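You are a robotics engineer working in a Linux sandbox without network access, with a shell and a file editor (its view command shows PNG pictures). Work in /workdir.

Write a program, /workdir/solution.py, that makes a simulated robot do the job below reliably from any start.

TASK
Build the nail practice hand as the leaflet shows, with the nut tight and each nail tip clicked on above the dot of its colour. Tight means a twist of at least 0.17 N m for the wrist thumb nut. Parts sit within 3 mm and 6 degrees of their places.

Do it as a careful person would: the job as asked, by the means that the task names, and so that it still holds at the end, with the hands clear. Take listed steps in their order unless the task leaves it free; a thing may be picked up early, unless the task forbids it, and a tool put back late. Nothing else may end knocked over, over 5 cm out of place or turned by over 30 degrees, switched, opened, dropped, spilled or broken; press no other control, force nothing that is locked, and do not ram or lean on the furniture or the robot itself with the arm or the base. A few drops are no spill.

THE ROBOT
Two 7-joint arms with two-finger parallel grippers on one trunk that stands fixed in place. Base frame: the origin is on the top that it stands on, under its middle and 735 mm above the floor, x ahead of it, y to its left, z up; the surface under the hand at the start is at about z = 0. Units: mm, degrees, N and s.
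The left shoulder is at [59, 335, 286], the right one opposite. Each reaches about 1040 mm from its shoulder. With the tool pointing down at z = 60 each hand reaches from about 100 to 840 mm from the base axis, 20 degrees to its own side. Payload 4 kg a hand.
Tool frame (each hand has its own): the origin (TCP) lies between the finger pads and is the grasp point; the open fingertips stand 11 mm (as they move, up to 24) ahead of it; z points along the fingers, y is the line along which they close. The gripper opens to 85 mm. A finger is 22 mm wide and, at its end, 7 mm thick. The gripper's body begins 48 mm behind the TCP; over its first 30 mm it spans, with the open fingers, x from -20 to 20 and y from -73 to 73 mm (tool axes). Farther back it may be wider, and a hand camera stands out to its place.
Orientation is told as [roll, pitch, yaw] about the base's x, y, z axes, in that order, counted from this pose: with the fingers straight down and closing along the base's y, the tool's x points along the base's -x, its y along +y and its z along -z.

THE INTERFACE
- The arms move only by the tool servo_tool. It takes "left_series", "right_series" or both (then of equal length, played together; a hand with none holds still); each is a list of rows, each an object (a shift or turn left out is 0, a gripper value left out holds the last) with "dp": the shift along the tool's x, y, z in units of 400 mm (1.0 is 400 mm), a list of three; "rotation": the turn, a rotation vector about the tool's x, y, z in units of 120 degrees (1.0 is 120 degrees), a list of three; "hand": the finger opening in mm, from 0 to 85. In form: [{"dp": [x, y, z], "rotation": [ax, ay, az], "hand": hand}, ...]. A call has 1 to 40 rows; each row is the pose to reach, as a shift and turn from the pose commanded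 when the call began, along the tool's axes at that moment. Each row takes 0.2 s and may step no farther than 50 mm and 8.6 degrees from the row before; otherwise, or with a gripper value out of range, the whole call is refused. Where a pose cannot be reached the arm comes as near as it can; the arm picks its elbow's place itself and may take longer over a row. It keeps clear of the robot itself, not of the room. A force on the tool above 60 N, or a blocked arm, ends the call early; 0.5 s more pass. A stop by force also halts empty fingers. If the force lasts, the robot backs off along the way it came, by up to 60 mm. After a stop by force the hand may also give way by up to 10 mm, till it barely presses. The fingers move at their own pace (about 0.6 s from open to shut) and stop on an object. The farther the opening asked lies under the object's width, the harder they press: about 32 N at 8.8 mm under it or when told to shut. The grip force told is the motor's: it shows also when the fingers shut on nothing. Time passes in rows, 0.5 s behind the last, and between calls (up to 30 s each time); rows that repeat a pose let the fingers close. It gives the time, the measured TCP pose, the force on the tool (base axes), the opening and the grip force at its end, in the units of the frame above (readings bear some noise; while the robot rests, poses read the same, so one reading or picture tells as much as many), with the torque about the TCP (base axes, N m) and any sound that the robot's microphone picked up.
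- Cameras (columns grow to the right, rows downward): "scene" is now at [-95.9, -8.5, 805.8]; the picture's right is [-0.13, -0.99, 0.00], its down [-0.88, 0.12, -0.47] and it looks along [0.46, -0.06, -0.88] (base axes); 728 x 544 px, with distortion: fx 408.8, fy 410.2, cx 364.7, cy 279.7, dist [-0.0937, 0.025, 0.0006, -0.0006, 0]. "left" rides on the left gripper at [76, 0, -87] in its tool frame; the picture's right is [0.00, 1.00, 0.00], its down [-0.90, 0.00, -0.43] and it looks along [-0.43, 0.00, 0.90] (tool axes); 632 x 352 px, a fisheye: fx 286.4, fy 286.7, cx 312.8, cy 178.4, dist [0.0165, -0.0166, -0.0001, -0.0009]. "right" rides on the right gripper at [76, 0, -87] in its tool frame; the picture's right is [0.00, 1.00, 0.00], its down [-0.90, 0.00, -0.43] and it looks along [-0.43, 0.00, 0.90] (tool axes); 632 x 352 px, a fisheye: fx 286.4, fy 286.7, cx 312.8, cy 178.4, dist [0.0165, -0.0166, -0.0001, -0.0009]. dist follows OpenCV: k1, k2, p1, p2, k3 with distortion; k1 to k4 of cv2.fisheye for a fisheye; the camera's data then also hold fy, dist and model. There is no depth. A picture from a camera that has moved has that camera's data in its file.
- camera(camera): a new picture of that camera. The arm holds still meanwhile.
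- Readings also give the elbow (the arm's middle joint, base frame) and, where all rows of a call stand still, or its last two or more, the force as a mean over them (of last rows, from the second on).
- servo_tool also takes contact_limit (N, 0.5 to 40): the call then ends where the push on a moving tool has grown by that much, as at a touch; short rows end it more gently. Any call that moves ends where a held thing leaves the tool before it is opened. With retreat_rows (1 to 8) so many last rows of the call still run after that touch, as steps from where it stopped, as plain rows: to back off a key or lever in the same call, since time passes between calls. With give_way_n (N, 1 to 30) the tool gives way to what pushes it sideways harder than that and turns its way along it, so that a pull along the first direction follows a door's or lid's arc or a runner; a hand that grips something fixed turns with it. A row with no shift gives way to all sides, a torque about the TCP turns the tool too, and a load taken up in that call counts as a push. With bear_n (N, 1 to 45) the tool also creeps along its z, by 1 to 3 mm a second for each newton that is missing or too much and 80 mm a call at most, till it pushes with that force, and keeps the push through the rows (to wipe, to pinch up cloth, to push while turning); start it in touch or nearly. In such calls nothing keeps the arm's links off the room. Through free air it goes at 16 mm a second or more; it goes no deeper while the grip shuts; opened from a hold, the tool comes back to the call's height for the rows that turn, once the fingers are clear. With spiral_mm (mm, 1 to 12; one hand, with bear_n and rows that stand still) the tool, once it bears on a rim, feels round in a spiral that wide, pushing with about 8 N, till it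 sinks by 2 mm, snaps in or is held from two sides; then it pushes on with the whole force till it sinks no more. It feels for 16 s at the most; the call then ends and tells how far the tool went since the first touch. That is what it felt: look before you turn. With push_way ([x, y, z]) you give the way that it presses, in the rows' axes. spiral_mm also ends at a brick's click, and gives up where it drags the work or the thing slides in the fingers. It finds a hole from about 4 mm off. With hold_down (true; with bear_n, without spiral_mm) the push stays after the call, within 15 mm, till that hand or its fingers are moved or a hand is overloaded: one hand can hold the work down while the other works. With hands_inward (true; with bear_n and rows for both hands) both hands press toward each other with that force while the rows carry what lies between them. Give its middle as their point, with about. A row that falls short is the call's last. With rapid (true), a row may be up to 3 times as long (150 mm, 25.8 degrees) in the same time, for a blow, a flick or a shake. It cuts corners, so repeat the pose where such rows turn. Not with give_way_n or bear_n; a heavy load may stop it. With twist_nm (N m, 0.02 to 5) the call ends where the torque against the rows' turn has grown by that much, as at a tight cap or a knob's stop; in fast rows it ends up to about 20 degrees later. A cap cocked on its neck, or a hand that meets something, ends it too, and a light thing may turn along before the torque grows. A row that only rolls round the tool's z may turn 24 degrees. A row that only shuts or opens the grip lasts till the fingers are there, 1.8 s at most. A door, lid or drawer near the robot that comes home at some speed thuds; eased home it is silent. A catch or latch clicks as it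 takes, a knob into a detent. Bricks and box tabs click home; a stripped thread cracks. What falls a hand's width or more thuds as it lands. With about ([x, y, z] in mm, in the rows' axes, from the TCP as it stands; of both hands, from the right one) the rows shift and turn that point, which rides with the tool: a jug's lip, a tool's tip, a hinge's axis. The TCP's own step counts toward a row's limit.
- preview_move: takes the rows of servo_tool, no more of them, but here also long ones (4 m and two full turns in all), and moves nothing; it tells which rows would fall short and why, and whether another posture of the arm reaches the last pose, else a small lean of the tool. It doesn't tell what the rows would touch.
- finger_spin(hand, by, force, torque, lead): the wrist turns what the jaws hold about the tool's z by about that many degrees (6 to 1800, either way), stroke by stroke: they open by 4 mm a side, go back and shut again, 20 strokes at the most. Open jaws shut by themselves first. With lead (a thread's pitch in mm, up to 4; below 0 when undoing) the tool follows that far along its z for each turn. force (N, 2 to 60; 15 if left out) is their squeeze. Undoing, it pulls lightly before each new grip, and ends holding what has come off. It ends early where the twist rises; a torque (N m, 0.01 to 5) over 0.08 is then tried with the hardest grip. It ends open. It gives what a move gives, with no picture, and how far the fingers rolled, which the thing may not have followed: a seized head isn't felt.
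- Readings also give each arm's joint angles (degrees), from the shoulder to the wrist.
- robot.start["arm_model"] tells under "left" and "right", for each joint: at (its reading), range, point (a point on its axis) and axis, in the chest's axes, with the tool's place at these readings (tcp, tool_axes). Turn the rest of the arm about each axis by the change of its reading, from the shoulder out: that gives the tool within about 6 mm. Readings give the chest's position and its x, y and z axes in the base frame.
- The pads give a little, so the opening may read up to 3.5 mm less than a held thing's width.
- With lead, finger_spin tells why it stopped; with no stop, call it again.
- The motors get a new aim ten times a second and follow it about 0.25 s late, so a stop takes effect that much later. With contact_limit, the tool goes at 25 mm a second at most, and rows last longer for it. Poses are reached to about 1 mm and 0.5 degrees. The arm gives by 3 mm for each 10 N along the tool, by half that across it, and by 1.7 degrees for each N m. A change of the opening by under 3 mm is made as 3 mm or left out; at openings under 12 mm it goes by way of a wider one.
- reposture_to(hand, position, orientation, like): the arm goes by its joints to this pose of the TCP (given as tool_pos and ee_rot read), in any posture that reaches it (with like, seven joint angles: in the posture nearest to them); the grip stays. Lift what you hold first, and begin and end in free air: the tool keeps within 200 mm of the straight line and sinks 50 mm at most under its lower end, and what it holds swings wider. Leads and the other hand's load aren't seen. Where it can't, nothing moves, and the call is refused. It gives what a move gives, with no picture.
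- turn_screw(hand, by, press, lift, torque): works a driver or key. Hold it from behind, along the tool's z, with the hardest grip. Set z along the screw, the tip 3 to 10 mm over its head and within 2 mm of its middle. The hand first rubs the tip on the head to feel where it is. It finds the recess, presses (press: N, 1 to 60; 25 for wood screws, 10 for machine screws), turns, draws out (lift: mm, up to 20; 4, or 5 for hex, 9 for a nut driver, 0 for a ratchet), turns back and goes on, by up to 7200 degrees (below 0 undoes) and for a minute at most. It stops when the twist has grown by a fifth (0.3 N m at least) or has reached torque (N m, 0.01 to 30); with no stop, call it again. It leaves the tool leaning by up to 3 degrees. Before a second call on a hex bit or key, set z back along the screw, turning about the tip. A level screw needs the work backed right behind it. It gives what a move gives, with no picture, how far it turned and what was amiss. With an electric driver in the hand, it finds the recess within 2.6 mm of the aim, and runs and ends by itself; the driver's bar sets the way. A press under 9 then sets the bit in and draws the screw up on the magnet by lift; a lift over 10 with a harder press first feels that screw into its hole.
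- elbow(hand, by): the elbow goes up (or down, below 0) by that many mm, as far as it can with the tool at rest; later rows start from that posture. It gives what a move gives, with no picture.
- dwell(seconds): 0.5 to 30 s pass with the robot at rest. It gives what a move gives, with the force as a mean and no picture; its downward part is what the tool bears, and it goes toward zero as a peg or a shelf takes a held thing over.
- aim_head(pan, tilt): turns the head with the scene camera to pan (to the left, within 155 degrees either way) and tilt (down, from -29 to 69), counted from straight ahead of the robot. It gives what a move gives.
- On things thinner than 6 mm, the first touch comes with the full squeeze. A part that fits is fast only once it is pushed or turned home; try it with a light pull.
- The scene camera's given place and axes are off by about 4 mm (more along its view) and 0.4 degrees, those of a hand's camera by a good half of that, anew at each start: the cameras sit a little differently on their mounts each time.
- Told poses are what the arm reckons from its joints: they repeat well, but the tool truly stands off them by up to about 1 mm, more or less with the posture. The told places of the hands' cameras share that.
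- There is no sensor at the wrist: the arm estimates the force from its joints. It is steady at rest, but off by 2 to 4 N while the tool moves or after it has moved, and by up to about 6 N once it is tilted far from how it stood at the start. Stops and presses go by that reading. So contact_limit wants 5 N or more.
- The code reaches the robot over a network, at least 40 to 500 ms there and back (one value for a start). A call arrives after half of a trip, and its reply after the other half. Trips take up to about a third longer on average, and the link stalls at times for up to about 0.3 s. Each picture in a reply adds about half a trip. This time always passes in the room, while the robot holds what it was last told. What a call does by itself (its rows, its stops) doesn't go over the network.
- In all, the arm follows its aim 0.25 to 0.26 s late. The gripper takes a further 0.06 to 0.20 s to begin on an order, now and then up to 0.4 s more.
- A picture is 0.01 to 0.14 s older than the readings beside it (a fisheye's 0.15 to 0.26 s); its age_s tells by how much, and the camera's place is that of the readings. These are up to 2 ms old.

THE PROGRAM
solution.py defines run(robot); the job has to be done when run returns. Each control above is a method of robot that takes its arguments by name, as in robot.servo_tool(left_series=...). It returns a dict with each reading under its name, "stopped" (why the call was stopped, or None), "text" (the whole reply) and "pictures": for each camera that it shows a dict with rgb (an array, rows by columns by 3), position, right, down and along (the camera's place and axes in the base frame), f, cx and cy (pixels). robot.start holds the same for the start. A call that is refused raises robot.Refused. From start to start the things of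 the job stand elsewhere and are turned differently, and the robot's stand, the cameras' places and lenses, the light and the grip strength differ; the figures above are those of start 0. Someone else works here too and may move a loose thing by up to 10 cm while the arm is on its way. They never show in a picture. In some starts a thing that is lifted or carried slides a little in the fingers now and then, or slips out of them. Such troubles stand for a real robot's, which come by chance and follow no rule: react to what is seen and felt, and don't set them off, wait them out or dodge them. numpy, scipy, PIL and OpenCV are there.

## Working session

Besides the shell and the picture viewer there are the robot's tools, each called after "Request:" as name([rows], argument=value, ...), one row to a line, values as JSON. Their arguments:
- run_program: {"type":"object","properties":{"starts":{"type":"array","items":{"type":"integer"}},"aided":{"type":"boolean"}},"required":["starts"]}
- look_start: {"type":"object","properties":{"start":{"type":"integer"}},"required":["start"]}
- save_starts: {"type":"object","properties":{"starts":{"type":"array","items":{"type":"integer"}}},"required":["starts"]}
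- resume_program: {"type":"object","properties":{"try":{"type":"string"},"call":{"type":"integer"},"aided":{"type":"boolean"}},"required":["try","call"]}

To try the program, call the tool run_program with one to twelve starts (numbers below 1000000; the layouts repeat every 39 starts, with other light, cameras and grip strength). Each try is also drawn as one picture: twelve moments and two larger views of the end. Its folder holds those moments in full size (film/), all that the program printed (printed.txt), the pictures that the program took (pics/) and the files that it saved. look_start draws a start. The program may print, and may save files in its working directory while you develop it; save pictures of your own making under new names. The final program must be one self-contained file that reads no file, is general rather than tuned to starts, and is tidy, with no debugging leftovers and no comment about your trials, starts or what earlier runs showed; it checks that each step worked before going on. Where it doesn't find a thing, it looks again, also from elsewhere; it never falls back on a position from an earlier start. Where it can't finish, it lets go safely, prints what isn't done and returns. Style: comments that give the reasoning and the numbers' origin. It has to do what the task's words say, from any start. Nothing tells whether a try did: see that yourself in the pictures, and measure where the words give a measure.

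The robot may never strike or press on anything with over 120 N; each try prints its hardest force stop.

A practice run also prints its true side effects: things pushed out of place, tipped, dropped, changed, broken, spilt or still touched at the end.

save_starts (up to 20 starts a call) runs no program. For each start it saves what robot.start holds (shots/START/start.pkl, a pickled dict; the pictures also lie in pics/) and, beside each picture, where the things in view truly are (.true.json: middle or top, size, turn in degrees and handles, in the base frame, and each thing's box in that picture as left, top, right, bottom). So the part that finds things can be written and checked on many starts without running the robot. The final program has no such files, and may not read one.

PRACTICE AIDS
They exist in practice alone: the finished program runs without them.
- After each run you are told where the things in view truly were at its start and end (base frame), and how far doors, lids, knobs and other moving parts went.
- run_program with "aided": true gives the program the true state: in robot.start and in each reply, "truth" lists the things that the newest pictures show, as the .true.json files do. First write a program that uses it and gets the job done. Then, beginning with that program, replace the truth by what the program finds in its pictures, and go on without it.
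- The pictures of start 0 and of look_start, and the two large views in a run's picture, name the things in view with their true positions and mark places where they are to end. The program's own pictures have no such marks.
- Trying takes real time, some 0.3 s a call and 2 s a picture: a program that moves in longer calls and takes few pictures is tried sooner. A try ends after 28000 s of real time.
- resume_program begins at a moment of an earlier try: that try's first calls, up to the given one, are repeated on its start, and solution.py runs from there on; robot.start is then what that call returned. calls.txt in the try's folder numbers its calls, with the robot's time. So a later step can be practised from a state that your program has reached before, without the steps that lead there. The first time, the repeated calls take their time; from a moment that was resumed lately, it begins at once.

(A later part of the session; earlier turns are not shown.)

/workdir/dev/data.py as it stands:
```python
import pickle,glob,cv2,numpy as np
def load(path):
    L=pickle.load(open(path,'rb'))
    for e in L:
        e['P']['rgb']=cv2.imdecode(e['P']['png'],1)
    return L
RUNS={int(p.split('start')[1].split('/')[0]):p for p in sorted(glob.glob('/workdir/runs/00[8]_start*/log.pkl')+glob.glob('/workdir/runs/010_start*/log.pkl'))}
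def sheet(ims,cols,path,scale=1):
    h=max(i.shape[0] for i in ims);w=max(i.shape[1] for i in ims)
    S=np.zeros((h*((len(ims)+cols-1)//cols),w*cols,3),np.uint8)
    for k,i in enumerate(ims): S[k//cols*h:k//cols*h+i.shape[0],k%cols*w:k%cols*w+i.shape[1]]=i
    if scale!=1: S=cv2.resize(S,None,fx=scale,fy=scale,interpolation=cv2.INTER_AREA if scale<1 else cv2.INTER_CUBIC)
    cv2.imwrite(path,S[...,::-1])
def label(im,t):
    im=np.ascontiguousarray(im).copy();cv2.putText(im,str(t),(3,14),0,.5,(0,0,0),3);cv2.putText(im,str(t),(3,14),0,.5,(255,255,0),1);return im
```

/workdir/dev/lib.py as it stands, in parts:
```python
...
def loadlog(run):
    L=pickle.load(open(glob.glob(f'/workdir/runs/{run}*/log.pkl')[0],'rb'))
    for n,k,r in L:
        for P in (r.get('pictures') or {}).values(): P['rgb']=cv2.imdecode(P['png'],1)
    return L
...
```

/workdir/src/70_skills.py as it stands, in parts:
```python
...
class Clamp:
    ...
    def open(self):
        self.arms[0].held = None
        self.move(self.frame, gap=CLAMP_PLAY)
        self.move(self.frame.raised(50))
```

```bash
cd /workdir
for s in 1 5; do echo "#### $s"; grep -nE "^==|^--|Trying|Planning|Going|NO ROUTE|STRAY|REPOST|heard|stopped|Looking" runs/020_start$s/printed.txt | grep -v "changed by as much" | cut -c1-170 | head -75; done
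```

```text
#### 1
15:== palm 43
29:-- mount palm [('left', [-3.0, 0.0])] None 67
41:== little finger 91
42:-- mount little finger [('right', [0.0, 0.0])] None 91
54:== finger 118
55:-- mount finger [('right', [-0.0, 0.0])] None 118
60:  [129] servo_tool stopped in row 6 (right hand): the held thing left the tool; the commanded pose is now the measured one
61:Trying again: the finger has slipped out of the jaws.
66:-- mount finger [('left', [18.0, -10.0])] None 141
79:== thumb 164
80:-- mount thumb [('left', [1.0, 10.0])] None 164
93:== finger 186
99:-- mount finger [('right', [-163.0, 30.0])] None 192
106:Trying again: the palm is not in its place.
113:-- mount finger [('left', [18.0, -20.0])] None 233
126:== long finger 256
127:-- mount long finger [('right', [0.0, 0.0])] None 256
128:REPOSTURE left [450.3 554.2 430. ] [  0.8  24.   54.5  61.2 -19.5 103.4 106.5]
141:== back 284
142:-- slide back [('left', [-94.0, 0.0])] [398.3 463.6   3.4] yaw -93.9 tilt 0.0 284
148:  [299] servo_tool stopped in row 3 (left hand): the held thing left the tool; the commanded pose is now the measured one
151:-- mount back [('right', [71.0, 20.0]), ('left', [71.0, -10.0])] None 303
182:== nut 346
183:-- mount nut [('left', [91.0, 0.0])] None 346
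186:Planning anew: the nut is not where it was.
190:-- mount nut [('left', [87.0, 0.0])] None 358
226:  [418] finger_spin fingers rolled: 296.0 / strokes: 4 / stopped: the twist at the wrist rose to the torque asked for
230:== red tip 421
231:-- mount red tip [('left', [-163.0, 0.0])] None 421
243:  [443] servo_tool heard: snap
247:== white tip 448
248:-- carry white tip [('left', [-45.0, 30.0])] [ 306.5 -173.4    4. ] yaw -150.0 tilt 0.0 448
253:Planning anew: the white tip lies otherwise than planned for.
254:-- slide white tip [('left', [58.0, 0.0])] [ 233.6 -229.9    0.5] yaw 58.3 tilt 0.0 455
263:-- mount white tip [('left', [148.0, 0.0])] None 470
286:  [516] servo_tool heard: snap
290:== pink tip 521
291:-- slide pink tip [('left', [-11.0, 0.0])] [298.3 -84.1   4.3] yaw -10.6 tilt 0.0 521
300:-- mount pink tip [('right', [80.0, 0.0])] None 535
316:  [565] servo_tool heard: snap
318:Trying again: the rest is not where it was.
327:Trying again: the leaflet, the rest or a tray is not to be seen.
333:Trying again: the leaflet, the rest or a tray is not to be seen.
339:Trying again: the leaflet, the rest or a tray is not to be seen.
345:Trying again: the leaflet, the rest or a tray is not to be seen.
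351:Trying again: the leaflet, the rest or a tray is not to be seen.
357:Trying again: the leaflet, the rest or a tray is not to be seen.
358:Going on without it: the pink tip could not be put on.
359:== purple tip 636
360:-- mount purple tip [('right', [118.0, 0.0])] None 636
364:Planning anew: the purple tip is not where it was.
481:-- mount purple tip [('right', [118.0, 0.0])] None 877
485:Planning anew: the purple tip is not where it was.
662:Trying again: the purple tip is not to be found.
668:Trying again: the leaflet, the rest or a tray is not to be seen.
674:Trying again: the leaflet, the rest or a tray is not to be seen.
680:Trying again: the leaflet, the rest or a tray is not to be seen.
686:Trying again: the leaflet, the rest or a tray is not to be seen.
692:Trying again: the leaflet, the rest or a tray is not to be seen.
698:Trying again: the leaflet, the rest or a tray is not to be seen.
699:Going on without it: the purple tip could not be put on.
700:== teal tip 1349
701:-- mount teal tip [('left', [-92.0, -10.0])] None 1349
709:Trying again: the rest is not where it was.
718:Trying again: the leaflet, the rest or a tray is not to be seen.
724:Trying again: the leaflet, the rest or a tray is not to be seen.
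730:Trying again: the leaflet, the rest or a tray is not to be seen.
736:Trying again: the leaflet, the rest or a tray is not to be seen.
742:Trying again: the leaflet, the rest or a tray is not to be seen.
748:Trying again: the leaflet, the rest or a tray is not to be seen.
749:Going on without it: the teal tip could not be put on.
#### 5
13:== palm 43
37:-- mount palm [('left', [4.0, 0.0])] None 84
49:== little finger 109
50:-- mount little finger [('right', [0.0, 0.0])] None 109
62:== finger 136
63:-- mount finger [('right', [-177.0, 0.0])] None 136
77:== thumb 162
78:-- mount thumb [('left', [1.0, 10.0])] None 162
91:== finger 190
92:-- mount finger [('right', [0.0, 0.0])] None 190
104:== long finger 219
105:-- mount long finger [('right', [0.0, 0.0])] None 219
117:== back 241
118:-- slide back [('left', [74.0, 0.0])] [328.1 480.7   4.4] yaw 14.3 tilt 0.0 241
124:  [257] servo_tool stopped in row 2 (left hand): the held thing left the tool; the commanded pose is now the measured one
127:-- mount back [('right', [105.0, 20.0]), ('left', [107.0, 0.0])] None 261
158:== nut 303
159:-- mount nut [('left', [-1.0, 0.0])] None 303
177:  [344] finger_spin fingers rolled: 270.0 / strokes: 4 / stopped: the twist at the wrist rose to the torque asked for
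181:== red tip 347
182:-- slide red tip [('left', [-3.0, 0.0])] [ 186.1 -229.     0. ] yaw 42.0 tilt 0.0 347
186:Planning anew: the red tip is not where it was.
187:-- mount red tip [('left', [132.0, 0.0])] None 352
199:  [376] servo_tool heard: snap
203:== white tip 381
204:-- slide white tip [('left', [14.0, 0.0])] [ 295.8 -204.1    4.7] yaw 13.7 tilt 0.0 381
213:-- mount white tip [('right', [105.0, 0.0])] None 395
229:  [425] servo_tool heard: snap
231:Trying again: the rest is not where it was.
240:Trying again: the leaflet, the rest or a tray is not to be seen.
246:Trying again: the leaflet, the rest or a tray is not to be seen.
252:Trying again: the leaflet, the rest or a tray is not to be seen.
258:Trying again: the leaflet, the rest or a tray is not to be seen.
264:Trying again: the leaflet, the rest or a tray is not to be seen.
270:Trying again: the leaflet, the rest or a tray is not to be seen.
271:Going on without it: the white tip could not be put on.
272:== pink tip 496
273:-- mount pink tip [('right', [-53.0, 0.0])] None 496
277:Planning anew: the pink tip is not where it was.
414:  [802] servo_tool heard: thud, thud, thud, thud
417:  [804] servo_tool heard: thud
452:Trying again: the pink tip is not to be found.
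458:Trying again: the leaflet, the rest or a tray is not to be seen.
464:Trying again: the leaflet, the rest or a tray is not to be seen.
470:Trying again: the leaflet, the rest or a tray is not to be seen.
476:Trying again: the leaflet, the rest or a tray is not to be seen.
482:Trying again: the leaflet, the rest or a tray is not to be seen.
488:Trying again: the leaflet, the rest or a tray is not to be seen.
489:Going on without it: the pink tip could not be put on.
490:== purple tip 930
680:Trying again: the purple tip is not to be found.
686:Trying again: the leaflet, the rest or a tray is not to be seen.
692:Trying again: the leaflet, the rest or a tray is not to be seen.
698:Trying again: the leaflet, the rest or a tray is not to be seen.
704:Trying again: the leaflet, the rest or a tray is not to be seen.
710:Trying again: the leaflet, the rest or a tray is not to be seen.
716:Trying again: the leaflet, the rest or a tray is not to be seen.
717:Going on without it: the purple tip could not be put on.
718:== teal tip 1366
895:Trying again: the teal tip is not to be found.
901:Trying again: the leaflet, the rest or a tray is not to be seen.
907:Trying again: the leaflet, the rest or a tray is not to be seen.
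913:Trying again: the leaflet, the rest or a tray is not to be seen.
919:Trying again: the leaflet, the rest or a tray is not to be seen.
925:Trying again: the leaflet, the rest or a tray is not to be seen.
931:Trying again: the leaflet, the rest or a tray is not to be seen.
932:Going on without it: the teal tip could not be put on.
```

```bash
cd /workdir; sed -n 300,320p runs/020_start1/printed.txt | cut -c1-200; echo; sed -n 213,232p runs/020_start5/printed.txt | cut -c1-200; export OMP_NUM_THREADS=1; cat > dev/_a.py <<'E'
from lib import *
import sys
def dump(run,a,b):
  L=loadlog(run)
  for i,(n,k,r) in enumerate(L):
    if a<=i<=b:
        if 'refused' in r: print(i,n,'REFUSED',r['refused'][:100]);continue
        if n=='camera': 
            t=[(x['name'][-10:],x['centre'],x['yaw'],x['tilt']) for x in r.get('truth',[]) if 'rest' in x['name']];print(i,n,k,t);continue
        s='left' if 'left_series' in k or k.get('hand')=='left' else 'right'
        print(i,n,s,len(k.get(s+'_series',[])),'hand',k.get(s+'_series',[{}])[-1].get('hand'),r[s+'_tool_pos'],r[s+'_ee_rot'],r[s+'_opening'],r[s+'_gripper_force'],r[s+'_contact_force'],(r['stopped'] or '')[:50])
dump('020_start1',560,574);dump('020_start5',421,433)
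E
cd dev; cp _a.py dump.py; python3 _a.py
```

```text
-- mount pink tip [('right', [80.0, 0.0])] None 535
  stock [('pink tip', [296.0, -83.0], 0.91)] dropped []
  ways 0.358 0.214
  located pink tip [295.9 -83.3   4.3] yaw -10.4 tilt 0.0 0.85 1.00 0.50 T[297, -83] z4 yaw -10 tilt 0
  colour {'pink tip': 0.6}
  at grip [-0.2  0.3  0.4 -0.1 -0.1 -0. ] [-0.5 -0.5 -0.2]
  gripped 14.5 28.9 [ 0.1  0.3 -0.  -0.   0.  -0.9] 0.87
  rest [333.7 222.5  -0.1] yaw -86.8 tilt 0.0 0.92 0.43 T[335, 223] z0 yaw -87 tilt 0
  base long finger [ 0.5  0.9  0.4 -0.   0.   0.1] 0.83 0.51 T[290, 223] z26 yaw -81 tilt 0 [288.6 222.4  26.3] yaw -80.9 tilt 0.0
  in hand [-0.2  0.  -0. ] [-0.  -0.5  0.1] 0.88 0.55 0.42 [246.  215.1  70. ] yaw -80.7 tilt 0.7 T[247, 215] z70 yaw -80 tilt 0
  in hand [-0.4  0.   0.3] [-0.1 -3.5  0.6] 0.96 0.53 0.30 [246.2 215.1  70.3] yaw -80.2 tilt 3.6 T[247, 215] z70 yaw -80 tilt 0
  touch [ 0.5  0.7  0.5 -0.1 -0.3  0.2] [-2.8 -0.7  3.8] 0
  push [247.2 216.8  62.4] [-3.9 -2.   9.7] 0
  push [247.4 217.   62.3] [-3.7 -5.1 15.4] 0
  push [247.4 217.1  62.2] [-3.4 -6.  18.4] 0
  push [247.4 217.1  62.1] [-3.8 -7.5 21.8] 0
  [565] servo_tool heard: snap
  rest [321.9 239.9  -0.8] yaw -82.4 tilt 0.0 0.21 0.56 T[331, 221] z-3 yaw -87 tilt 9
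Trying again: the rest is not where it was.
  in hand [-0.4 -0.1 -0. ] [-0.  -0.3  0.2] 0.84 0.51 0.36 [297.  -82.1  45.4] yaw -10.2 tilt 0.3 T[298, -83] z44 yaw -9 tilt 2
  in hand [-0.4 -0.1  0. ] [-0.1 -1.9  0.7] 0.85 0.51 0.33 [297.  -82.1  45.5] yaw -9.7 tilt 1.8 T[298, -83] z44 yaw -9 tilt 2

-- mount white tip [('right', [105.0, 0.0])] None 395
  stock [('white tip', [294.0, -200.0], 0.87)] dropped []
  ways 0.438 0.184
  located white tip [ 294.4 -199.9    3.6] yaw 14.7 tilt 0.0 0.88 1.00 0.44 T[294, -200] z4 yaw 14 tilt 0
  colour {'white tip': 0.7}
  at grip [ 0.2 -0.1  0.1 -0.1 -0.1  0. ] [0.6 0.1 2.6]
  gripped 13.9 28.9 [ 1.   0.2  0.  -0.  -0.   1.1] 0.73
  rest [291.8 207.   -0.1] yaw -84.1 tilt 0.0 0.91 0.42 T[292, 206] z0 yaw -84 tilt 0
  base finger [ 0.9 -0.4  0.9 -0.   0.   0.8] 0.93 0.55 T[264, 175] z26 yaw -62 tilt 0 [263.4 175.4  26.8] yaw -62.4 tilt 0.0
  in hand [ 0.2 -0.5  0. ] [ 0.  -0.1 -0.2] 0.61 0.49 0.58 [229.8 159.   70.5] yaw -63.7 tilt 0.1 T[230, 159] z71 yaw -65 tilt 0
  in hand [-1.  -0.8  1.1] [ 0.1 -7.1 -0.7] 0.69 0.51 0.50 [230.7 159.8  71.5] yaw -64.2 tilt 7.0 T[230, 159] z71 yaw -65 tilt 0
  touch [-0.2  0.7  0.3  0.1  0.1 -0. ] [ 0.2 -0.2  3.4] 0
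  push [232.3 160.4  62.4] [-1.3 -1.2  9.9] 0
  push [232.2 160.7  62.2] [-2.1 -3.2 17.2] 0
  push [232.6 160.9  61.8] [-2.5 -4.1 19.1] 0
  push [232.4 161.5  61. ] [-2.4 -4.8 21.2] 0
  [425] servo_tool heard: snap
  rest [287.2 195.4  -0.5] yaw -85.4 tilt 0.0 0.22 0.58 T[288, 206] z-3 yaw -84 tilt 10
Trying again: the rest is not where it was.
  in hand [0.1 0.3 0. ] [-0.  -0.2 -0.1] 0.47 0.49 0.61 [ 294.7 -200.5   45. ] yaw 14.5 tilt 0.3 T[294, -201] z46 yaw 11 tilt 2
560 servo_tool left 4 hand None [578.9, 108.4, 101.2] [0.2, 0.3, 84.0] 21.2 0.0 [0.7, -0.8, -0.9] 
561 camera {'camera': 'left'} [(' hand rest', [541.0, 38.0, 31.0], -178.0, 0)]
562 servo_tool left 13 hand 28.3 [257.5, 110.2, 69.9] [0.1, 0.0, 80.2] 28.1 0.1 [1.5, -0.4, 0.9] 
563 servo_tool left 2 hand None [257.4, 110.2, 68.7] [0.2, 0.0, 80.1] 28.1 0.1 [1.5, -0.7, 1.6] 
564 camera {'camera': 'left'} [(' hand rest', [541.0, 38.0, 31.0], -178.0, 0)]
565 servo_tool left 6 hand 28.3 [244.3, 35.9, 68.7] [0.2, 0.0, 80.2] 28.1 0.1 [2.4, -0.5, -0.1] 
566 servo_tool left 2 hand None [244.4, 35.8, 68.8] [0.2, 0.0, 80.2] 28.1 0.0 [2.2, -0.3, 0.2] 
567 camera {'camera': 'left'} [(' hand rest', [541.0, 38.0, 31.0], -178.0, 0)]
568 servo_tool left 2 hand None [243.0, 36.6, 44.4] [-0.2, -0.1, 79.2] 28.1 0.0 [2.2, -0.4, 0.8] 
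569 servo_tool left 6 hand None [243.8, 36.2, 28.6] [-0.2, -0.2, 79.2] 28.1 0.1 [1.7, -0.2, 1.6] 
570 servo_tool left 3 hand 0.0 [244.0, 36.1, 28.8] [-0.2, -0.1, 79.2] 14.0 39.4 [1.8, -0.2, 1.8] 
571 camera {'camera': 'left'} [(' hand rest', [541.0, 38.0, 31.0], -178.0, 0)]
572 servo_tool left 4 hand None [243.7, 36.2, 69.1] [-0.2, -0.1, 79.2] 14.0 39.1 [1.1, -1.4, -0.5] 
573 servo_tool left 16 hand None [455.0, -6.1, 92.0] [0.0, -0.3, -171.8] 14.0 38.9 [1.2, -1.0, -0.2] 
574 servo_tool left 9 hand None [583.4, 16.1, 95.1] [-0.2, -0.3, -113.8] 14.0 38.4 [2.1, -0.5, 0.2] 
421 servo_tool right 5 hand None [232.3, 160.4, 62.4] [-0.2, 0.0, -153.9] 13.9 28.5 [-0.8, 0.3, 10.9] 
422 servo_tool right 5 hand None [232.2, 160.7, 62.2] [-0.3, 0.0, -153.9] 13.9 28.3 [-1.6, -1.7, 18.2] 
423 servo_tool right 3 hand None [232.6, 160.9, 61.8] [-0.3, 0.0, -154.0] 13.9 29.1 [-2.0, -2.6, 20.1] 
424 servo_tool right 3 hand None [232.4, 161.5, 61.0] [-0.3, 0.1, -153.9] 13.9 28.9 [-1.9, -3.3, 22.2] 
425 servo_tool right 3 hand None [232.6, 161.5, 68.1] [0.1, -0.1, -154.0] 13.9 28.6 [0.8, 2.8, -6.1] 
426 servo_tool right 5 hand None [162.0, 125.7, 98.1] [0.0, -0.2, -154.0] 14.3 28.7 [0.5, 1.1, -5.1] 
427 servo_tool right 2 hand None [162.9, 126.8, 94.8] [-0.1, 0.5, -154.0] 14.3 29.5 [2.2, 1.9, -6.3] 
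428 camera {'camera': 'right'} [(' hand rest', [220.0, 171.0, 50.0], -85.0, 10)]
429 servo_tool right 5 hand None [231.6, 161.3, 94.4] [0.0, 0.1, -153.8] 14.3 29.0 [0.5, 2.7, -6.9] 
430 servo_tool right 2 hand None [231.4, 161.3, 94.4] [0.0, 0.1, -153.8] 14.3 29.2 [1.1, 3.0, -7.2] 
431 camera {'camera': 'right'} [(' hand rest', [288.0, 206.0, 50.0], -84.0, 10)]
432 servo_tool right 16 hand None [317.6, -94.5, 76.7] [0.1, 0.2, -101.4] 13.9 29.0 [1.6, 3.2, -6.5] 
433 servo_tool right 8 hand None [294.5, -198.8, 70.9] [0.1, 0.1, -76.1] 13.9 28.6 [2.7, 4.5, 1.3] 
```

```bash
cd /workdir; sed -i "s#glob.glob(f'/workdir/runs/{run}\*/log.pkl')\[0\]#f'/workdir/runs/{run}/log.pkl'#" dev/lib.py; for s in 0 2; do echo "#### $s"; awk '/^== white/{p=1} /^== pink/{p=0} p' runs/020_start$s/printed.txt | grep -vE "^search|stock|^survey|  rest " | cut -c1-165 | head -62; done
```

```text
#### 0
== white tip 429
-- slide white tip [('left', [-142.0, 0.0])] [363.9 127.5   0.3] yaw -141.9 tilt 0.0 429
  ways 0.619 0.289
  located white tip [376.2 115.7   0.4] yaw -143.2 tilt 0.0 0.95 1.00 0.33 T[377, 115] z0 yaw -143 tilt 0
  colour {'white tip': 0.7}
  pressed [ 0.  -0.2 -0.8 -0.1  0.1 -0.2] [-1.9  1.6  6.2]
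  slid [-12.3  11.8   0.    0.    0.    1.3] [0.7 0.3 6.2]
  now [363.9 127.5   0.4] yaw -141.9 tilt 0.0 T[366, 125] z0 yaw -143 tilt 0
-- mount white tip [('left', [-52.0, 0.0])] None 445
  ways 0.445 0.244
  located white tip [365.5 124.8   0.4] yaw -142.7 tilt 0.0 0.89 1.00 0.44 T[366, 125] z0 yaw -143 tilt 0
  colour {'white tip': 0.7}
  at grip [ 0.3  0.3  0.3 -0.1  0.1  0.1] [-0.4  0.2 -0.3]
  gripped 14.0 31.7 [-0.4 -0.3  0.   0.   0.  -0.2] 0.72
  base finger [ 1.2 -0.3  0.3 -0.   0.   0.3] 0.93 0.52 T[518, 42] z26 yaw -65 tilt 0 [517.3  42.1  26.6] yaw -64.6 tilt 0.0
  in hand [0.1 0.1 0. ] [ 0.  -0.1 -0.3] 0.60 0.60 0.54 [483.7  27.   70. ] yaw -65.6 tilt 0.2 T[484, 28] z69 yaw -65 tilt 0
  in hand [-1.1 -0.2  0.9] [-0.1 -7.9  0.6] 0.85 0.50 0.41 [484.6  27.7  70.9] yaw -64.7 tilt 7.6 T[484, 28] z69 yaw -65 tilt 0
  touch [ 0.8  0.   1.5 -0.2  0.1 -0.2] [0.3 1.3 6.2] 0
  push [482.5  25.5  62.1] [-0.4  2.6 12.5] 0
  push [482.7  25.4  62.1] [-2.1  3.8 18.2] 0
  push [482.4  25.4  61.9] [-2.6  4.3 20. ] 0
  push [482.6  25.4  61.9] [-3.8  5.2 23.9] 0
  base finger [ 0.4 -0.2  0.2 -0.   0.  -0.3] 0.94 0.59 T[517, 42] z26 yaw -65 tilt 0 [516.4  42.1  26.5] yaw -65.3 tilt 0.0
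  in hand [-0.  -0.1 -0. ] [-0.  0.  0.] 0.51 0.48 0.61 [483.   26.7  70.1] yaw -65.0 tilt 0.0 T[482, 27] z67 yaw -65 tilt 7
  in hand [ 0.1 -0.7  0.9] [ 0.1 -4.5 -0.9] 0.64 0.50 0.57 [482.6  27.2  71.1] yaw -65.9 tilt 4.5 T[482, 27] z67 yaw -65 tilt 7
  touch [ 0.6 -0.2  5.2 -0.  -0.2  0.3] [-1.7  0.5 14.6] 0
  touch [ 0.7  0.1  2.3 -0.1 -0.3 -0.1] [-1.1  1.2  8.1] 0
  push [480.   24.6  61.9] [-3.   2.6 15.4] 0
  push [480.4  24.2  61.7] [-4.2  3.5 19.4] 0
  push [480.5  24.2  61.7] [-5.2  3.  21.1] 0
  sits white tip [ 1.7 -0.1  0.4  0.   0.  -1.4] 0.50 1.00 T[488, 20] z27 yaw -32 tilt 55 wanted [484.2  26.3  37.3] yaw -65.0 tilt 0.0
  sits white tip [ 0.6  1.9 -2.4 -0.  -0.   0.1] 0.41 0.97 T[488, 20] z27 yaw -32 tilt 55 wanted [483.2  27.1  36.7] yaw -65.1 tilt 0.0
Trying again: the white tip is not on its seat.
  sits white tip [ 1.8  2.6  0.6 -0.   0.  -0.3] 0.50 1.00 T[488, 20] z27 yaw -32 tilt 55 wanted [483.1  27.3  37. ] yaw -65.1 tilt 0.0
  tray grey tray [268.4 -25.6  -5. ] yaw 3.4 tilt 0.0 0.97 0.88 T[270, -27] z0 yaw -177 tilt 0
elbow right [ 17.3  50.4 -81.1 134.9  54.   59.8  97.7]
  -> [ 34.5  26.2 -43.9 135.5  26.4  37.  134.1]
elbow right [  97.6   40.2  102.7  110.8   -2.6   88.9 -105.7]
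  -> [  94.8   16.7   75.1  110.7   11.2   90.2 -137.2]
  [595] servo_tool right hand out of reach, approached as far as the arm can: row 15 (row 15: joint 6, 7 at its end (1 is at the shoulder); short by 19.0 mm and 5.0 
STRAYED right [299.8 -91.2 287.1] [321.9 -62.  307.7] [  81.6   50.3  103.4   97.6  -46.3  117.4 -175.3]
  [596] servo_tool right hand out of reach, approached as far as the arm can: row 1 (row 1: joint 6, 7 at its end (1 is at the shoulder); short by 33.0 mm and 0.0 de
Trying again: the right arm finds no way out.
  sits white tip [ 0.9  2.6 -0.1 -0.   0.   2.4] 0.47 1.00 T[488, 20] z27 yaw -32 tilt 55 wanted [483.   27.4  36.7] yaw -65.1 tilt 0.0
  sits white tip [ 2.2  3.1 -3.2 -0.   0.  -1.9] 0.39 0.93 T[488, 20] z27 yaw -32 tilt 55 wanted [482.7  27.2  36.4] yaw -65.3 tilt 0.0
Trying again: the white tip is not on its seat.
  sits white tip [ 0.9  2.4  0.  -0.   0.   1.7] 0.45 1.00 T[488, 20] z27 yaw -32 tilt 55 wanted [483.   27.3  36.8] yaw -65.1 tilt 0.0
  sits white tip [ 0.7  1.1 -3.  -0.  -0.   1.5] 0.35 0.97 T[488, 20] z27 yaw -32 tilt 55 wanted [483.1  27.2  36.8] yaw -65.2 tilt 0.0
Trying again: the white tip is not on its seat.
  sits white tip [ 1.3  2.3  0.3 -0.   0.   0.2] 0.46 1.00 T[488, 20] z27 yaw -32 tilt 55 wanted [483.   27.2  36.9] yaw -65.1 tilt 0.0
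  sits white tip [ 1.7  1.2 -1.3 -0.  -0.  -0. ] 0.38 0.99 T[488, 20] z27 yaw -32 tilt 55 wanted [482.9  27.1  36.5] yaw -65.3 tilt 0.0
Trying again: the white tip is not on its seat.
  sits white tip [ 1.4  2.6  0.1 -0.   0.   0.5] 0.50 1.00 T[488, 20] z27 yaw -32 tilt 55 wanted [483.   27.1  36.9] yaw -65.1 tilt 0.0
  sits white tip [ 1.2  0.8 -0.9 -0.   0.  -0.5] 0.32 0.99 T[488, 20] z27 yaw -32 tilt 55 wanted [483.4  27.   37.2] yaw -65.2 tilt 0.0
Trying again: the white tip is not on its seat.
  sits white tip [ 1.6  3.  -0.4 -0.   0.   0.4] 0.55 1.00 T[488, 20] z27 yaw -32 tilt 55 wanted [482.9  27.2  36.8] yaw -65.1 tilt 0.0
  tray grey tray [267.9 -25.   -5. ] yaw 3.4 tilt 0.0 0.96 0.88 T[270, -27] z0 yaw -177 tilt 0
elbow left [ 63.7  48.2  87.1 116.8 -39.7  67.9 -79.2]
  -> [  48.    26.3   49.8  116.6  -12.1   52.6 -112.1]
elbow left [ 32.8  55.8 -75.8 102.6  55.   50.9   5.1]
  -> [ 51.5  34.7 -33.7 103.2   3.6  34.3  48.3]
elbow left [ 69.   50.   84.2 137.  -50.3  53.1 -68.9]
#### 2
== white tip 490
-- slide white tip [('right', [60.0, 0.0])] [ 92.6 106.7   0. ] yaw 60.0 tilt 0.0 490
  ways 0.493 0.237
  located white tip [93.  83.2  0.5] yaw 57.2 tilt 0.0 0.90 1.00 0.40 T[94, 84] z0 yaw 58 tilt 0
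  colour {'white tip': 0.7}
  pressed [-0.   0.5 -1.1  0.1  0.  -0. ] [-0.2 -1.   4.1]
  slid [-0.4 23.5  0.   0.   0.   2.8] [ 1.7 -3.8  6.2]
  now [ 92.6 106.7   0.5] yaw 60.0 tilt 0.0 T[94, 103] z0 yaw 61 tilt 0
-- mount white tip [('right', [151.0, -10.0])] None 506
  ways 0.485 0.249
  located white tip [ 92.7 103.6   0.4] yaw 58.0 tilt 0.0 0.89 0.68 0.41 T[94, 103] z0 yaw 61 tilt 0
  colour {'white tip': 0.8}
  at grip [-0.5 -0.1 -0.5 -0.1 -0.1  0. ] [ 1.8 -0.9  2. ]
  gripped 14.0 34.3 [ 0.2  0.2  0.  -0.  -0.   0.4] 0.69
  base finger [ 1.3 -0.8  0.3 -0.  -0.   0.1] 0.87 0.37 T[569, -4] z26 yaw 20 tilt 0 [569.2  -4.1  26.1] yaw 20.5 tilt 0.0
  in hand [-0.2  0.1 -0. ] [-0.  -0.4  0.3] 0.77 0.51 0.53 [580.7 -37.5  69.9] yaw 21.0 tilt 0.1 T[581, -39] z70 yaw 23 tilt 0
  in hand [-0.9  0.1  0.7] [ 0.  -2.1  1.6] 0.87 0.52 0.45 [580.4 -36.8  70.7] yaw 22.4 tilt 1.8 T[581, -39] z70 yaw 23 tilt 0
  touch [ 0.8  0.9  1.3  0.1 -0.1 -0.2] [-1.7 -0.2  5.6] 0
  push [581.3 -34.6  63.8] [-3.1 -1.4 11.7] 0
  push [581.3 -34.6  63.8] [-5.6 -2.7 16.5] 0
  push [581.4 -34.5  63.8] [-7.7 -3.1 18.6] 0
  push [581.3 -34.5  63.8] [-7.5 -3.7 21.3] 0
  [532] servo_tool stopped in row 5 (right hand): the held thing left the tool; the commanded pose is now the measured one
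Trying again: the white tip has slipped out of the jaws.
  sits white tip [-0.4  1.8  0.5 -0.   0.   0.4] 0.52 1.00 T[603, -131] z0 yaw -27 tilt 180 wanted [582.  -37.5  36.9] yaw 20.0 tilt 0.0
  sits white tip [ 1.   1.9 -3.1  0.  -0.  -0.7] 0.39 0.99 T[603, -131] z0 yaw -27 tilt 180 wanted [582.  -37.6  36.7] yaw 20.0 tilt 0.0
Trying again: the white tip is not on its seat.
  sits white tip [-0.1  0.1  0.1  0.   0.   1.4] 0.41 1.00 T[603, -131] z0 yaw -27 tilt 180 wanted [581.7 -37.7  37. ] yaw 20.0 tilt 0.0
-- mount white tip [('right', [-117.0, 0.0])] None 566
  ways 0.369 0.177
  located white tip [ 601.7 -130.4    2.4] yaw 151.0 tilt 0.0 0.84 1.00 0.47 T[603, -131] z0 yaw -27 tilt 180
  colour {'white tip': 0.8}
  at grip [-0.1 -0.3  0.1  0.   0.1 -0.1] [ 0.4 -2.   3.5]
  gripped 14.0 35.4 [-0.7  0.2  0.   0.  -0.   1. ] 0.71
  base finger [ 0.6 -0.   0.5 -0.  -0.   0.1] 0.86 0.53 T[569, -4] z26 yaw 21 tilt 0 [568.3  -3.2  26.8] yaw 20.5 tilt 0.0
  in hand [ 0.1 -0.3  0. ] [ 0.  -0.4  0. ] 0.58 0.51 0.63 [581.8 -37.9  70.5] yaw 20.0 tilt 0.4 T[582, -38] z68 yaw -160 tilt 180
  in hand [-0.7 -0.3  0.9] [ 0.  -7.   0.1] 0.65 0.50 0.52 [581.5 -37.2  71.3] yaw 20.1 tilt 6.9 T[582, -38] z68 yaw -160 tilt 180
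  touch [ 0.3 -0.3  4.5 -0.1 -0.1  0.1] [ 0.8 -1.2 11. ] 0
  base finger [ 0.5 -0.4  0.8 -0.  -0.  -0.8] 0.93 0.52 T[569, -4] z26 yaw 20 tilt 0 [568.3  -3.7  26.5] yaw 19.7 tilt 0.0
  in hand [-0.  -0.2  0. ] [ 0.  -0.3 -0. ] 0.66 0.51 0.58 [580.4 -36.4  70. ] yaw 20.5 tilt 0.5 T[581, -37] z68 yaw -159 tilt 180
  in hand [-0.2 -0.2  0.4] [ 0.  -3.3 -0. ] 0.74 0.49 0.55 [580.4 -36.2  70.4] yaw 20.5 tilt 3.5 T[581, -37] z68 yaw -159 tilt 180
  touch [-0.   0.3  5.   0.1  0.1  0.1] [-4.3  0.1  8.8] 0
  touch [0.2 0.3 4.6 0.1 0.1 0.1] [-2.7 -1.1  9. ] 0
  touch [ 0.6  0.5  5.   0.1 -0.4  0.1] [-1.5 -2.9 10.9] 0
  touch [ 0.4  0.6  4.8 -0.1 -0.2  0.2] [-4.2 -1.5  9.5] 0
  touch [ 0.2  0.1  4.7 -0.3 -0.2  0.1] [ 0.2 -1.  10.3] 0
  touch [ 0.2  0.5  4.6  0.3 -0.   0.1] [-3.5 -0.4  9. ] 0
  touch [ 0.4  0.   4.7  0.2 -0.1  0.1] [-2.9 -2.9 10.7] 0
  touch [-0.   0.3  4.8 -0.2 -0.2 -0.4] [-0.9 -2.7  9.4] 0
  touch [ 0.7  0.5  4.9 -0.  -0.3  0.1] [-0.6 -2.2  9.1] 0
  touch [0.8 0.  4.7 0.1 0.  0.1] [-3.1 -3.1 10.8] 0
Trying again: the white tip finds no tenon, and may be the wrong way round.
  in hand [ 0.1 -0.1  0. ] [ 0.  -0.1  0.1] 0.51 0.51 0.61 [ 601.3 -130.3   42.3] yaw -28.9 tilt 0.1 T[602, -131] z40 yaw -29 tilt 179
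  in hand [0.3 0.5 0.5] [-0.  -4.   1.1] 0.66 0.52 0.52 [ 600.8 -129.8   42.8] yaw -27.9 tilt 3.9 T[602, -131] z40 yaw -29 tilt 179
  [636] servo_tool stopped in row 5 (right hand): the force on the tool changed by as much as was asked; the commanded pose now lies on the row's line, as far along 
  sits white tip [-0.1  2.   0.7 -0.  -0.   0.4] 0.55 1.00 T[603, -132] z0 yaw -30 tilt 180 wanted [581.9 -37.7  37.1] yaw 20.0 tilt 0.0
  sits white tip [ 1.5  0.8 -2.2  0.  -0.   1.4] 0.30 1.00 T[603, -132] z0 yaw -30 tilt 180 wanted [580.1 -37.8  36.7] yaw 20.3 tilt 0.0
Trying again: the white tip is not on its seat.
  sits white tip [ 0.5  2.1  0.2 -0.   0.   0.3] 0.48 1.00 T[603, -132] z0 yaw -30 tilt 180 wanted [581.8 -37.4  37. ] yaw 20.0 tilt 0.0
  sits white tip [ 1.1  1.5 -3.4  0.  -0.   0.3] 0.42 0.99 T[603, -132] z0 yaw -30 tilt 180 wanted [582.1 -37.6  36.6] yaw 20.1 tilt 0.0
  push [583.1 -35.7  65.3] [2.  0.9 0.2] 0
  push [583.2 -36.2  63.5] [1.7 1.6 3. ] 0
```

```bash
cd /workdir; cat > dev/tips.py <<'E'
import re,sys,glob
for f in sorted(glob.glob(f'/workdir/runs/{sys.argv[1]}*/printed.txt')):
    out=[];cur=None
    for l in open(f):
        if l.startswith('-- mount') and ' tip ' in l: cur=[l.split()[2][:2]];out.append(cur)
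        elif l.startswith('--'): cur=None
        elif cur is not None:
            if l.startswith('  touch'): cur.append('t'+re.findall(r'-?\d+\.\d*',l)[2])
            elif l.startswith('  push'):
                v=re.findall(r'-?\d+\.\d*',l)
                if cur[-1][0]=='p': cur.pop()
                cur.append('p%.0f'%float(v[5]))
            elif 'snap' in l: cur.append('!')
            elif l.startswith('  sits'): cur.append('/')
    print(f.split('/')[-2][4:],' | '.join(re.sub(r'p\d+ ! ','!',' '.join(c)) for c in out if len(c)>1))
E
python3 dev/tips.py 020
```

```text
start0 re t0.3 ! p7 / | wh t1.5 p24 t5.2 t2.3 p21 / / / / / / / / / / / / | pi t1.5 ! p10 / | pu t1.4 ! p12 / | te t0.4 p20 t1.6 t0.3 !p20 /
start1 re t0.5 ! p14 / | wh t0.8 p22 t1.7 t1.5 t1.4 t-0.7 !p18 / | pi t0.5 p22 !
start14 re t0.7 ! p15 / | wh t2.3 t4.9 ! t1.8 / | pi t0.5 !p14 / | pu t0.1 ! p17 / | te t1.3 ! p7 /
start16 re t-0.2 ! p12 / | wh t1.4 p21 t4.3 t2.6 p22 / / !p14 | pi t0.8 ! p12 / | pu t0.6 ! p12 / | te t1.1 ! p12 /
start17 re t0.5 !p16 / | wh t2.5 t3.6 t1.3 p21 / / !p10 | pi t0.2 !p20 / | pu t0.1 !p19 / | te t0.6 !p18 /
start2 re t-0.2 !p12 / | wh t1.3 p21 / / / | wh t4.5 t5. t4.6 t5. t4.8 t4.7 t4.6 t4.7 t4.8 t4.9 t4.7 / / / / p46 / / / / | pi t0.6 !p14 / | pu t0.4 ! p10 / | te t0.4 p21 t2.6 t0.9 p20 / / !p15
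start25 re t1.7 !p21 / | wh t1.2 ! p8 / | pi t1.2 ! p11 / | pu t0.1 p22 t1.7 t-0.1 p21 / / !p29 | te t0.8 !p13 /
start3 re t1. p22 t2.9 t1.2 !p22 / | wh t1.4 p23 t3.9 t1.1 p21 / / p45 ! | pi t1.3 ! p8 / | pu t0.3 !p12 / | te t0.2 ! p10 /
start4 re t1. !p18 / | wh t1.6 ! p18 / | pi t0.9 !p15 / | pu t1.1 !p16 / | te t-0.2 !p20 /
start5 re t-0.4 ! p11 / | wh t0.3 p21 !
start6 re t0.8 p20 t2.4 t0.5 !p20 / | wh t1.8 ! p13 / | pi t1.1 !p20 / | pu t1.2 !p18 / | te t-0.3 !p14 /
start8 re t0.2 ! p13 / | wh t1.1 ! p9 / | pi ! t0.3 / | pu t0.3 ! p17 / | te t1.2 p21 t2.5 t0.8 !p16 /
```

```bash
cd /workdir && wc -l src/*.py && cat src/00_head.py src/10_geometry.py
```

```text
    25 src/00_head.py
   123 src/10_geometry.py
   277 src/20_vision.py
   147 src/25_parts.py
   253 src/30_find.py
   316 src/40_arm.py
   171 src/50_cell.py
   146 src/55_look.py
   115 src/60_grips.py
   141 src/65_plan.py
   248 src/70_skills.py
   175 src/75_mount.py
   161 src/80_job.py
  2298 total
"""Build the nail practice hand."""
import copy
import functools
import itertools
import re
from collections import Counter
from dataclasses import dataclass, field, replace

import cv2
import numpy as np
from scipy import ndimage
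from scipy.optimize import least_squares
from scipy.spatial import ConvexHull
from scipy.spatial.distance import cdist
from scipy.spatial.transform import Rotation


class Trouble(Exception):
    """A step did not work; the caller may look again and retry."""


class Outdated(Trouble):
    """A close look has shown that the plan no longer fits; nothing was touched."""


# --------------------------------------------------------------------------
# Geometry (mm and degrees throughout)
# --------------------------------------------------------------------------
UP = np.array([0.0, 0.0, 1.0])
FINGERS_DOWN = np.diag([-1.0, 1.0, -1.0])  # tool axes at orientation [0, 0, 0]


def wrap(angle):
    return (angle + 180.0) % 360.0 - 180.0


def toward(angle):
    """Level unit vector."""
    return np.array([np.cos(np.radians(angle)), np.sin(np.radians(angle)), 0.0])


def bearing(v):
    return np.degrees(np.arctan2(v[1], v[0]))


def turn_z(angle):
    c, s = toward(angle)[:2]
    return np.array([[c, -s, 0.0], [s, c, 0.0], [0.0, 0.0, 1.0]])


def turn_y(angle):
    c, s = toward(angle)[:2]
    return np.array([[c, 0.0, s], [0.0, 1.0, 0.0], [-s, 0.0, c]])


class Pose:
    """A rigid frame: origin p and axes R (as columns)."""

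    def __init__(self, p, R):
        self.p, self.R = np.array(p, float), np.array(R, float)

    def __mul__(self, other):
        return Pose(self.p + self.R @ other.p, self.R @ other.R)

    def inverse(self):
        return Pose(-self.R.T @ self.p, self.R.T)

    def out(self, points):
        """Points of this frame, told in the outer frame."""
        return np.asarray(points, float) @ self.R.T + self.p

    def into(self, points):
        return (np.asarray(points, float) - self.p) @ self.R

    def shifted(self, shift):
        return Pose(self.p + shift, self.R)

    def raised(self, height):
        return self.shifted(height * UP)

    def nudged(self, step):
        """Shifted by step[:3] and turned by step[3:] about its own origin, in outer axes."""
        return Pose(self.p + step[:3], Rotation.from_rotvec(step[3:], degrees=True).as_matrix() @ self.R)

    def step_to(self, other):
        return np.r_[other.p - self.p, Rotation.from_matrix(other.R @ self.R.T).as_rotvec(degrees=True)]

    @property
    def yaw(self):
        """Turn about the vertical, read off the y axis: that one stays level in a tool that leans."""
        return wrap(bearing(self.R[:, 1]) - 90.0)

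    @property
    def tilt(self):
        return np.degrees(np.arccos(np.clip(self.R[2, 2], -1, 1)))


def between(start, goal, step, turn=7.0, most=1000):
    """Poses on the straight way to the goal, at most `step` mm and `turn` degrees apart."""
    way = start.step_to(goal)
    count = int(np.clip(np.ceil(max(np.linalg.norm(way[:3]) / step, np.linalg.norm(way[3:]) / turn)), 1, most))
    return [start.nudged(way * (k + 1) / count) for k in range(count)]


def flat(x, y, z, yaw=0.0):
    """Pose of a thing that lies level."""
    return Pose((x, y, z), turn_z(yaw))


HALF_TURN = flat(0, 0, 0, 180)


def levelled(pose, z=None):
    return flat(*pose.p[:2], pose.p[2] if z is None else z, pose.yaw)


def differ(first, second, shift, turn):
    """Whether two poses differ by more than so many millimetres or degrees, seen from above."""
    return np.linalg.norm((first.p - second.p)[:2]) > shift or abs(wrap(first.yaw - second.yaw)) > turn


def tool_pose(p, heading, lean=0.0):
    """The tool with its camera on the side `heading`, pointing `lean` degrees out to that side.

    The line along which the jaws close always stays level.
    """
    return Pose(p, turn_z(heading + 180.0) @ turn_y(lean) @ FINGERS_DOWN)


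def heading_and_lean(tool):
    return wrap(tool.yaw + 180.0), np.degrees(np.arctan2(tool.R[2, 0], -tool.R[2, 2]))


def box_distance(points, low, high):
    """Signed distance from an axis-parallel box, below zero inside."""
    d = np.maximum(np.asarray(low) - points, points - np.asarray(high))
    return np.linalg.norm(np.maximum(d, 0), axis=-1) + np.minimum(d.max(axis=-1), 0)


def outside(pose, size, points):
    """How far points lie outside a slab, seen from above."""
    return box_distance(pose.into(points)[..., :2], -np.array(size) / 2, np.array(size) / 2)


def post_distance(points, centre, radius, height):
    """Signed distance from an upright cylinder that stands on the table."""
    d = np.stack([np.linalg.norm(points[..., :2] - centre, axis=-1) - radius, points[..., 2] - height], -1)
    return np.linalg.norm(np.maximum(d, 0), axis=-1) + np.minimum(d.max(axis=-1), 0)
```

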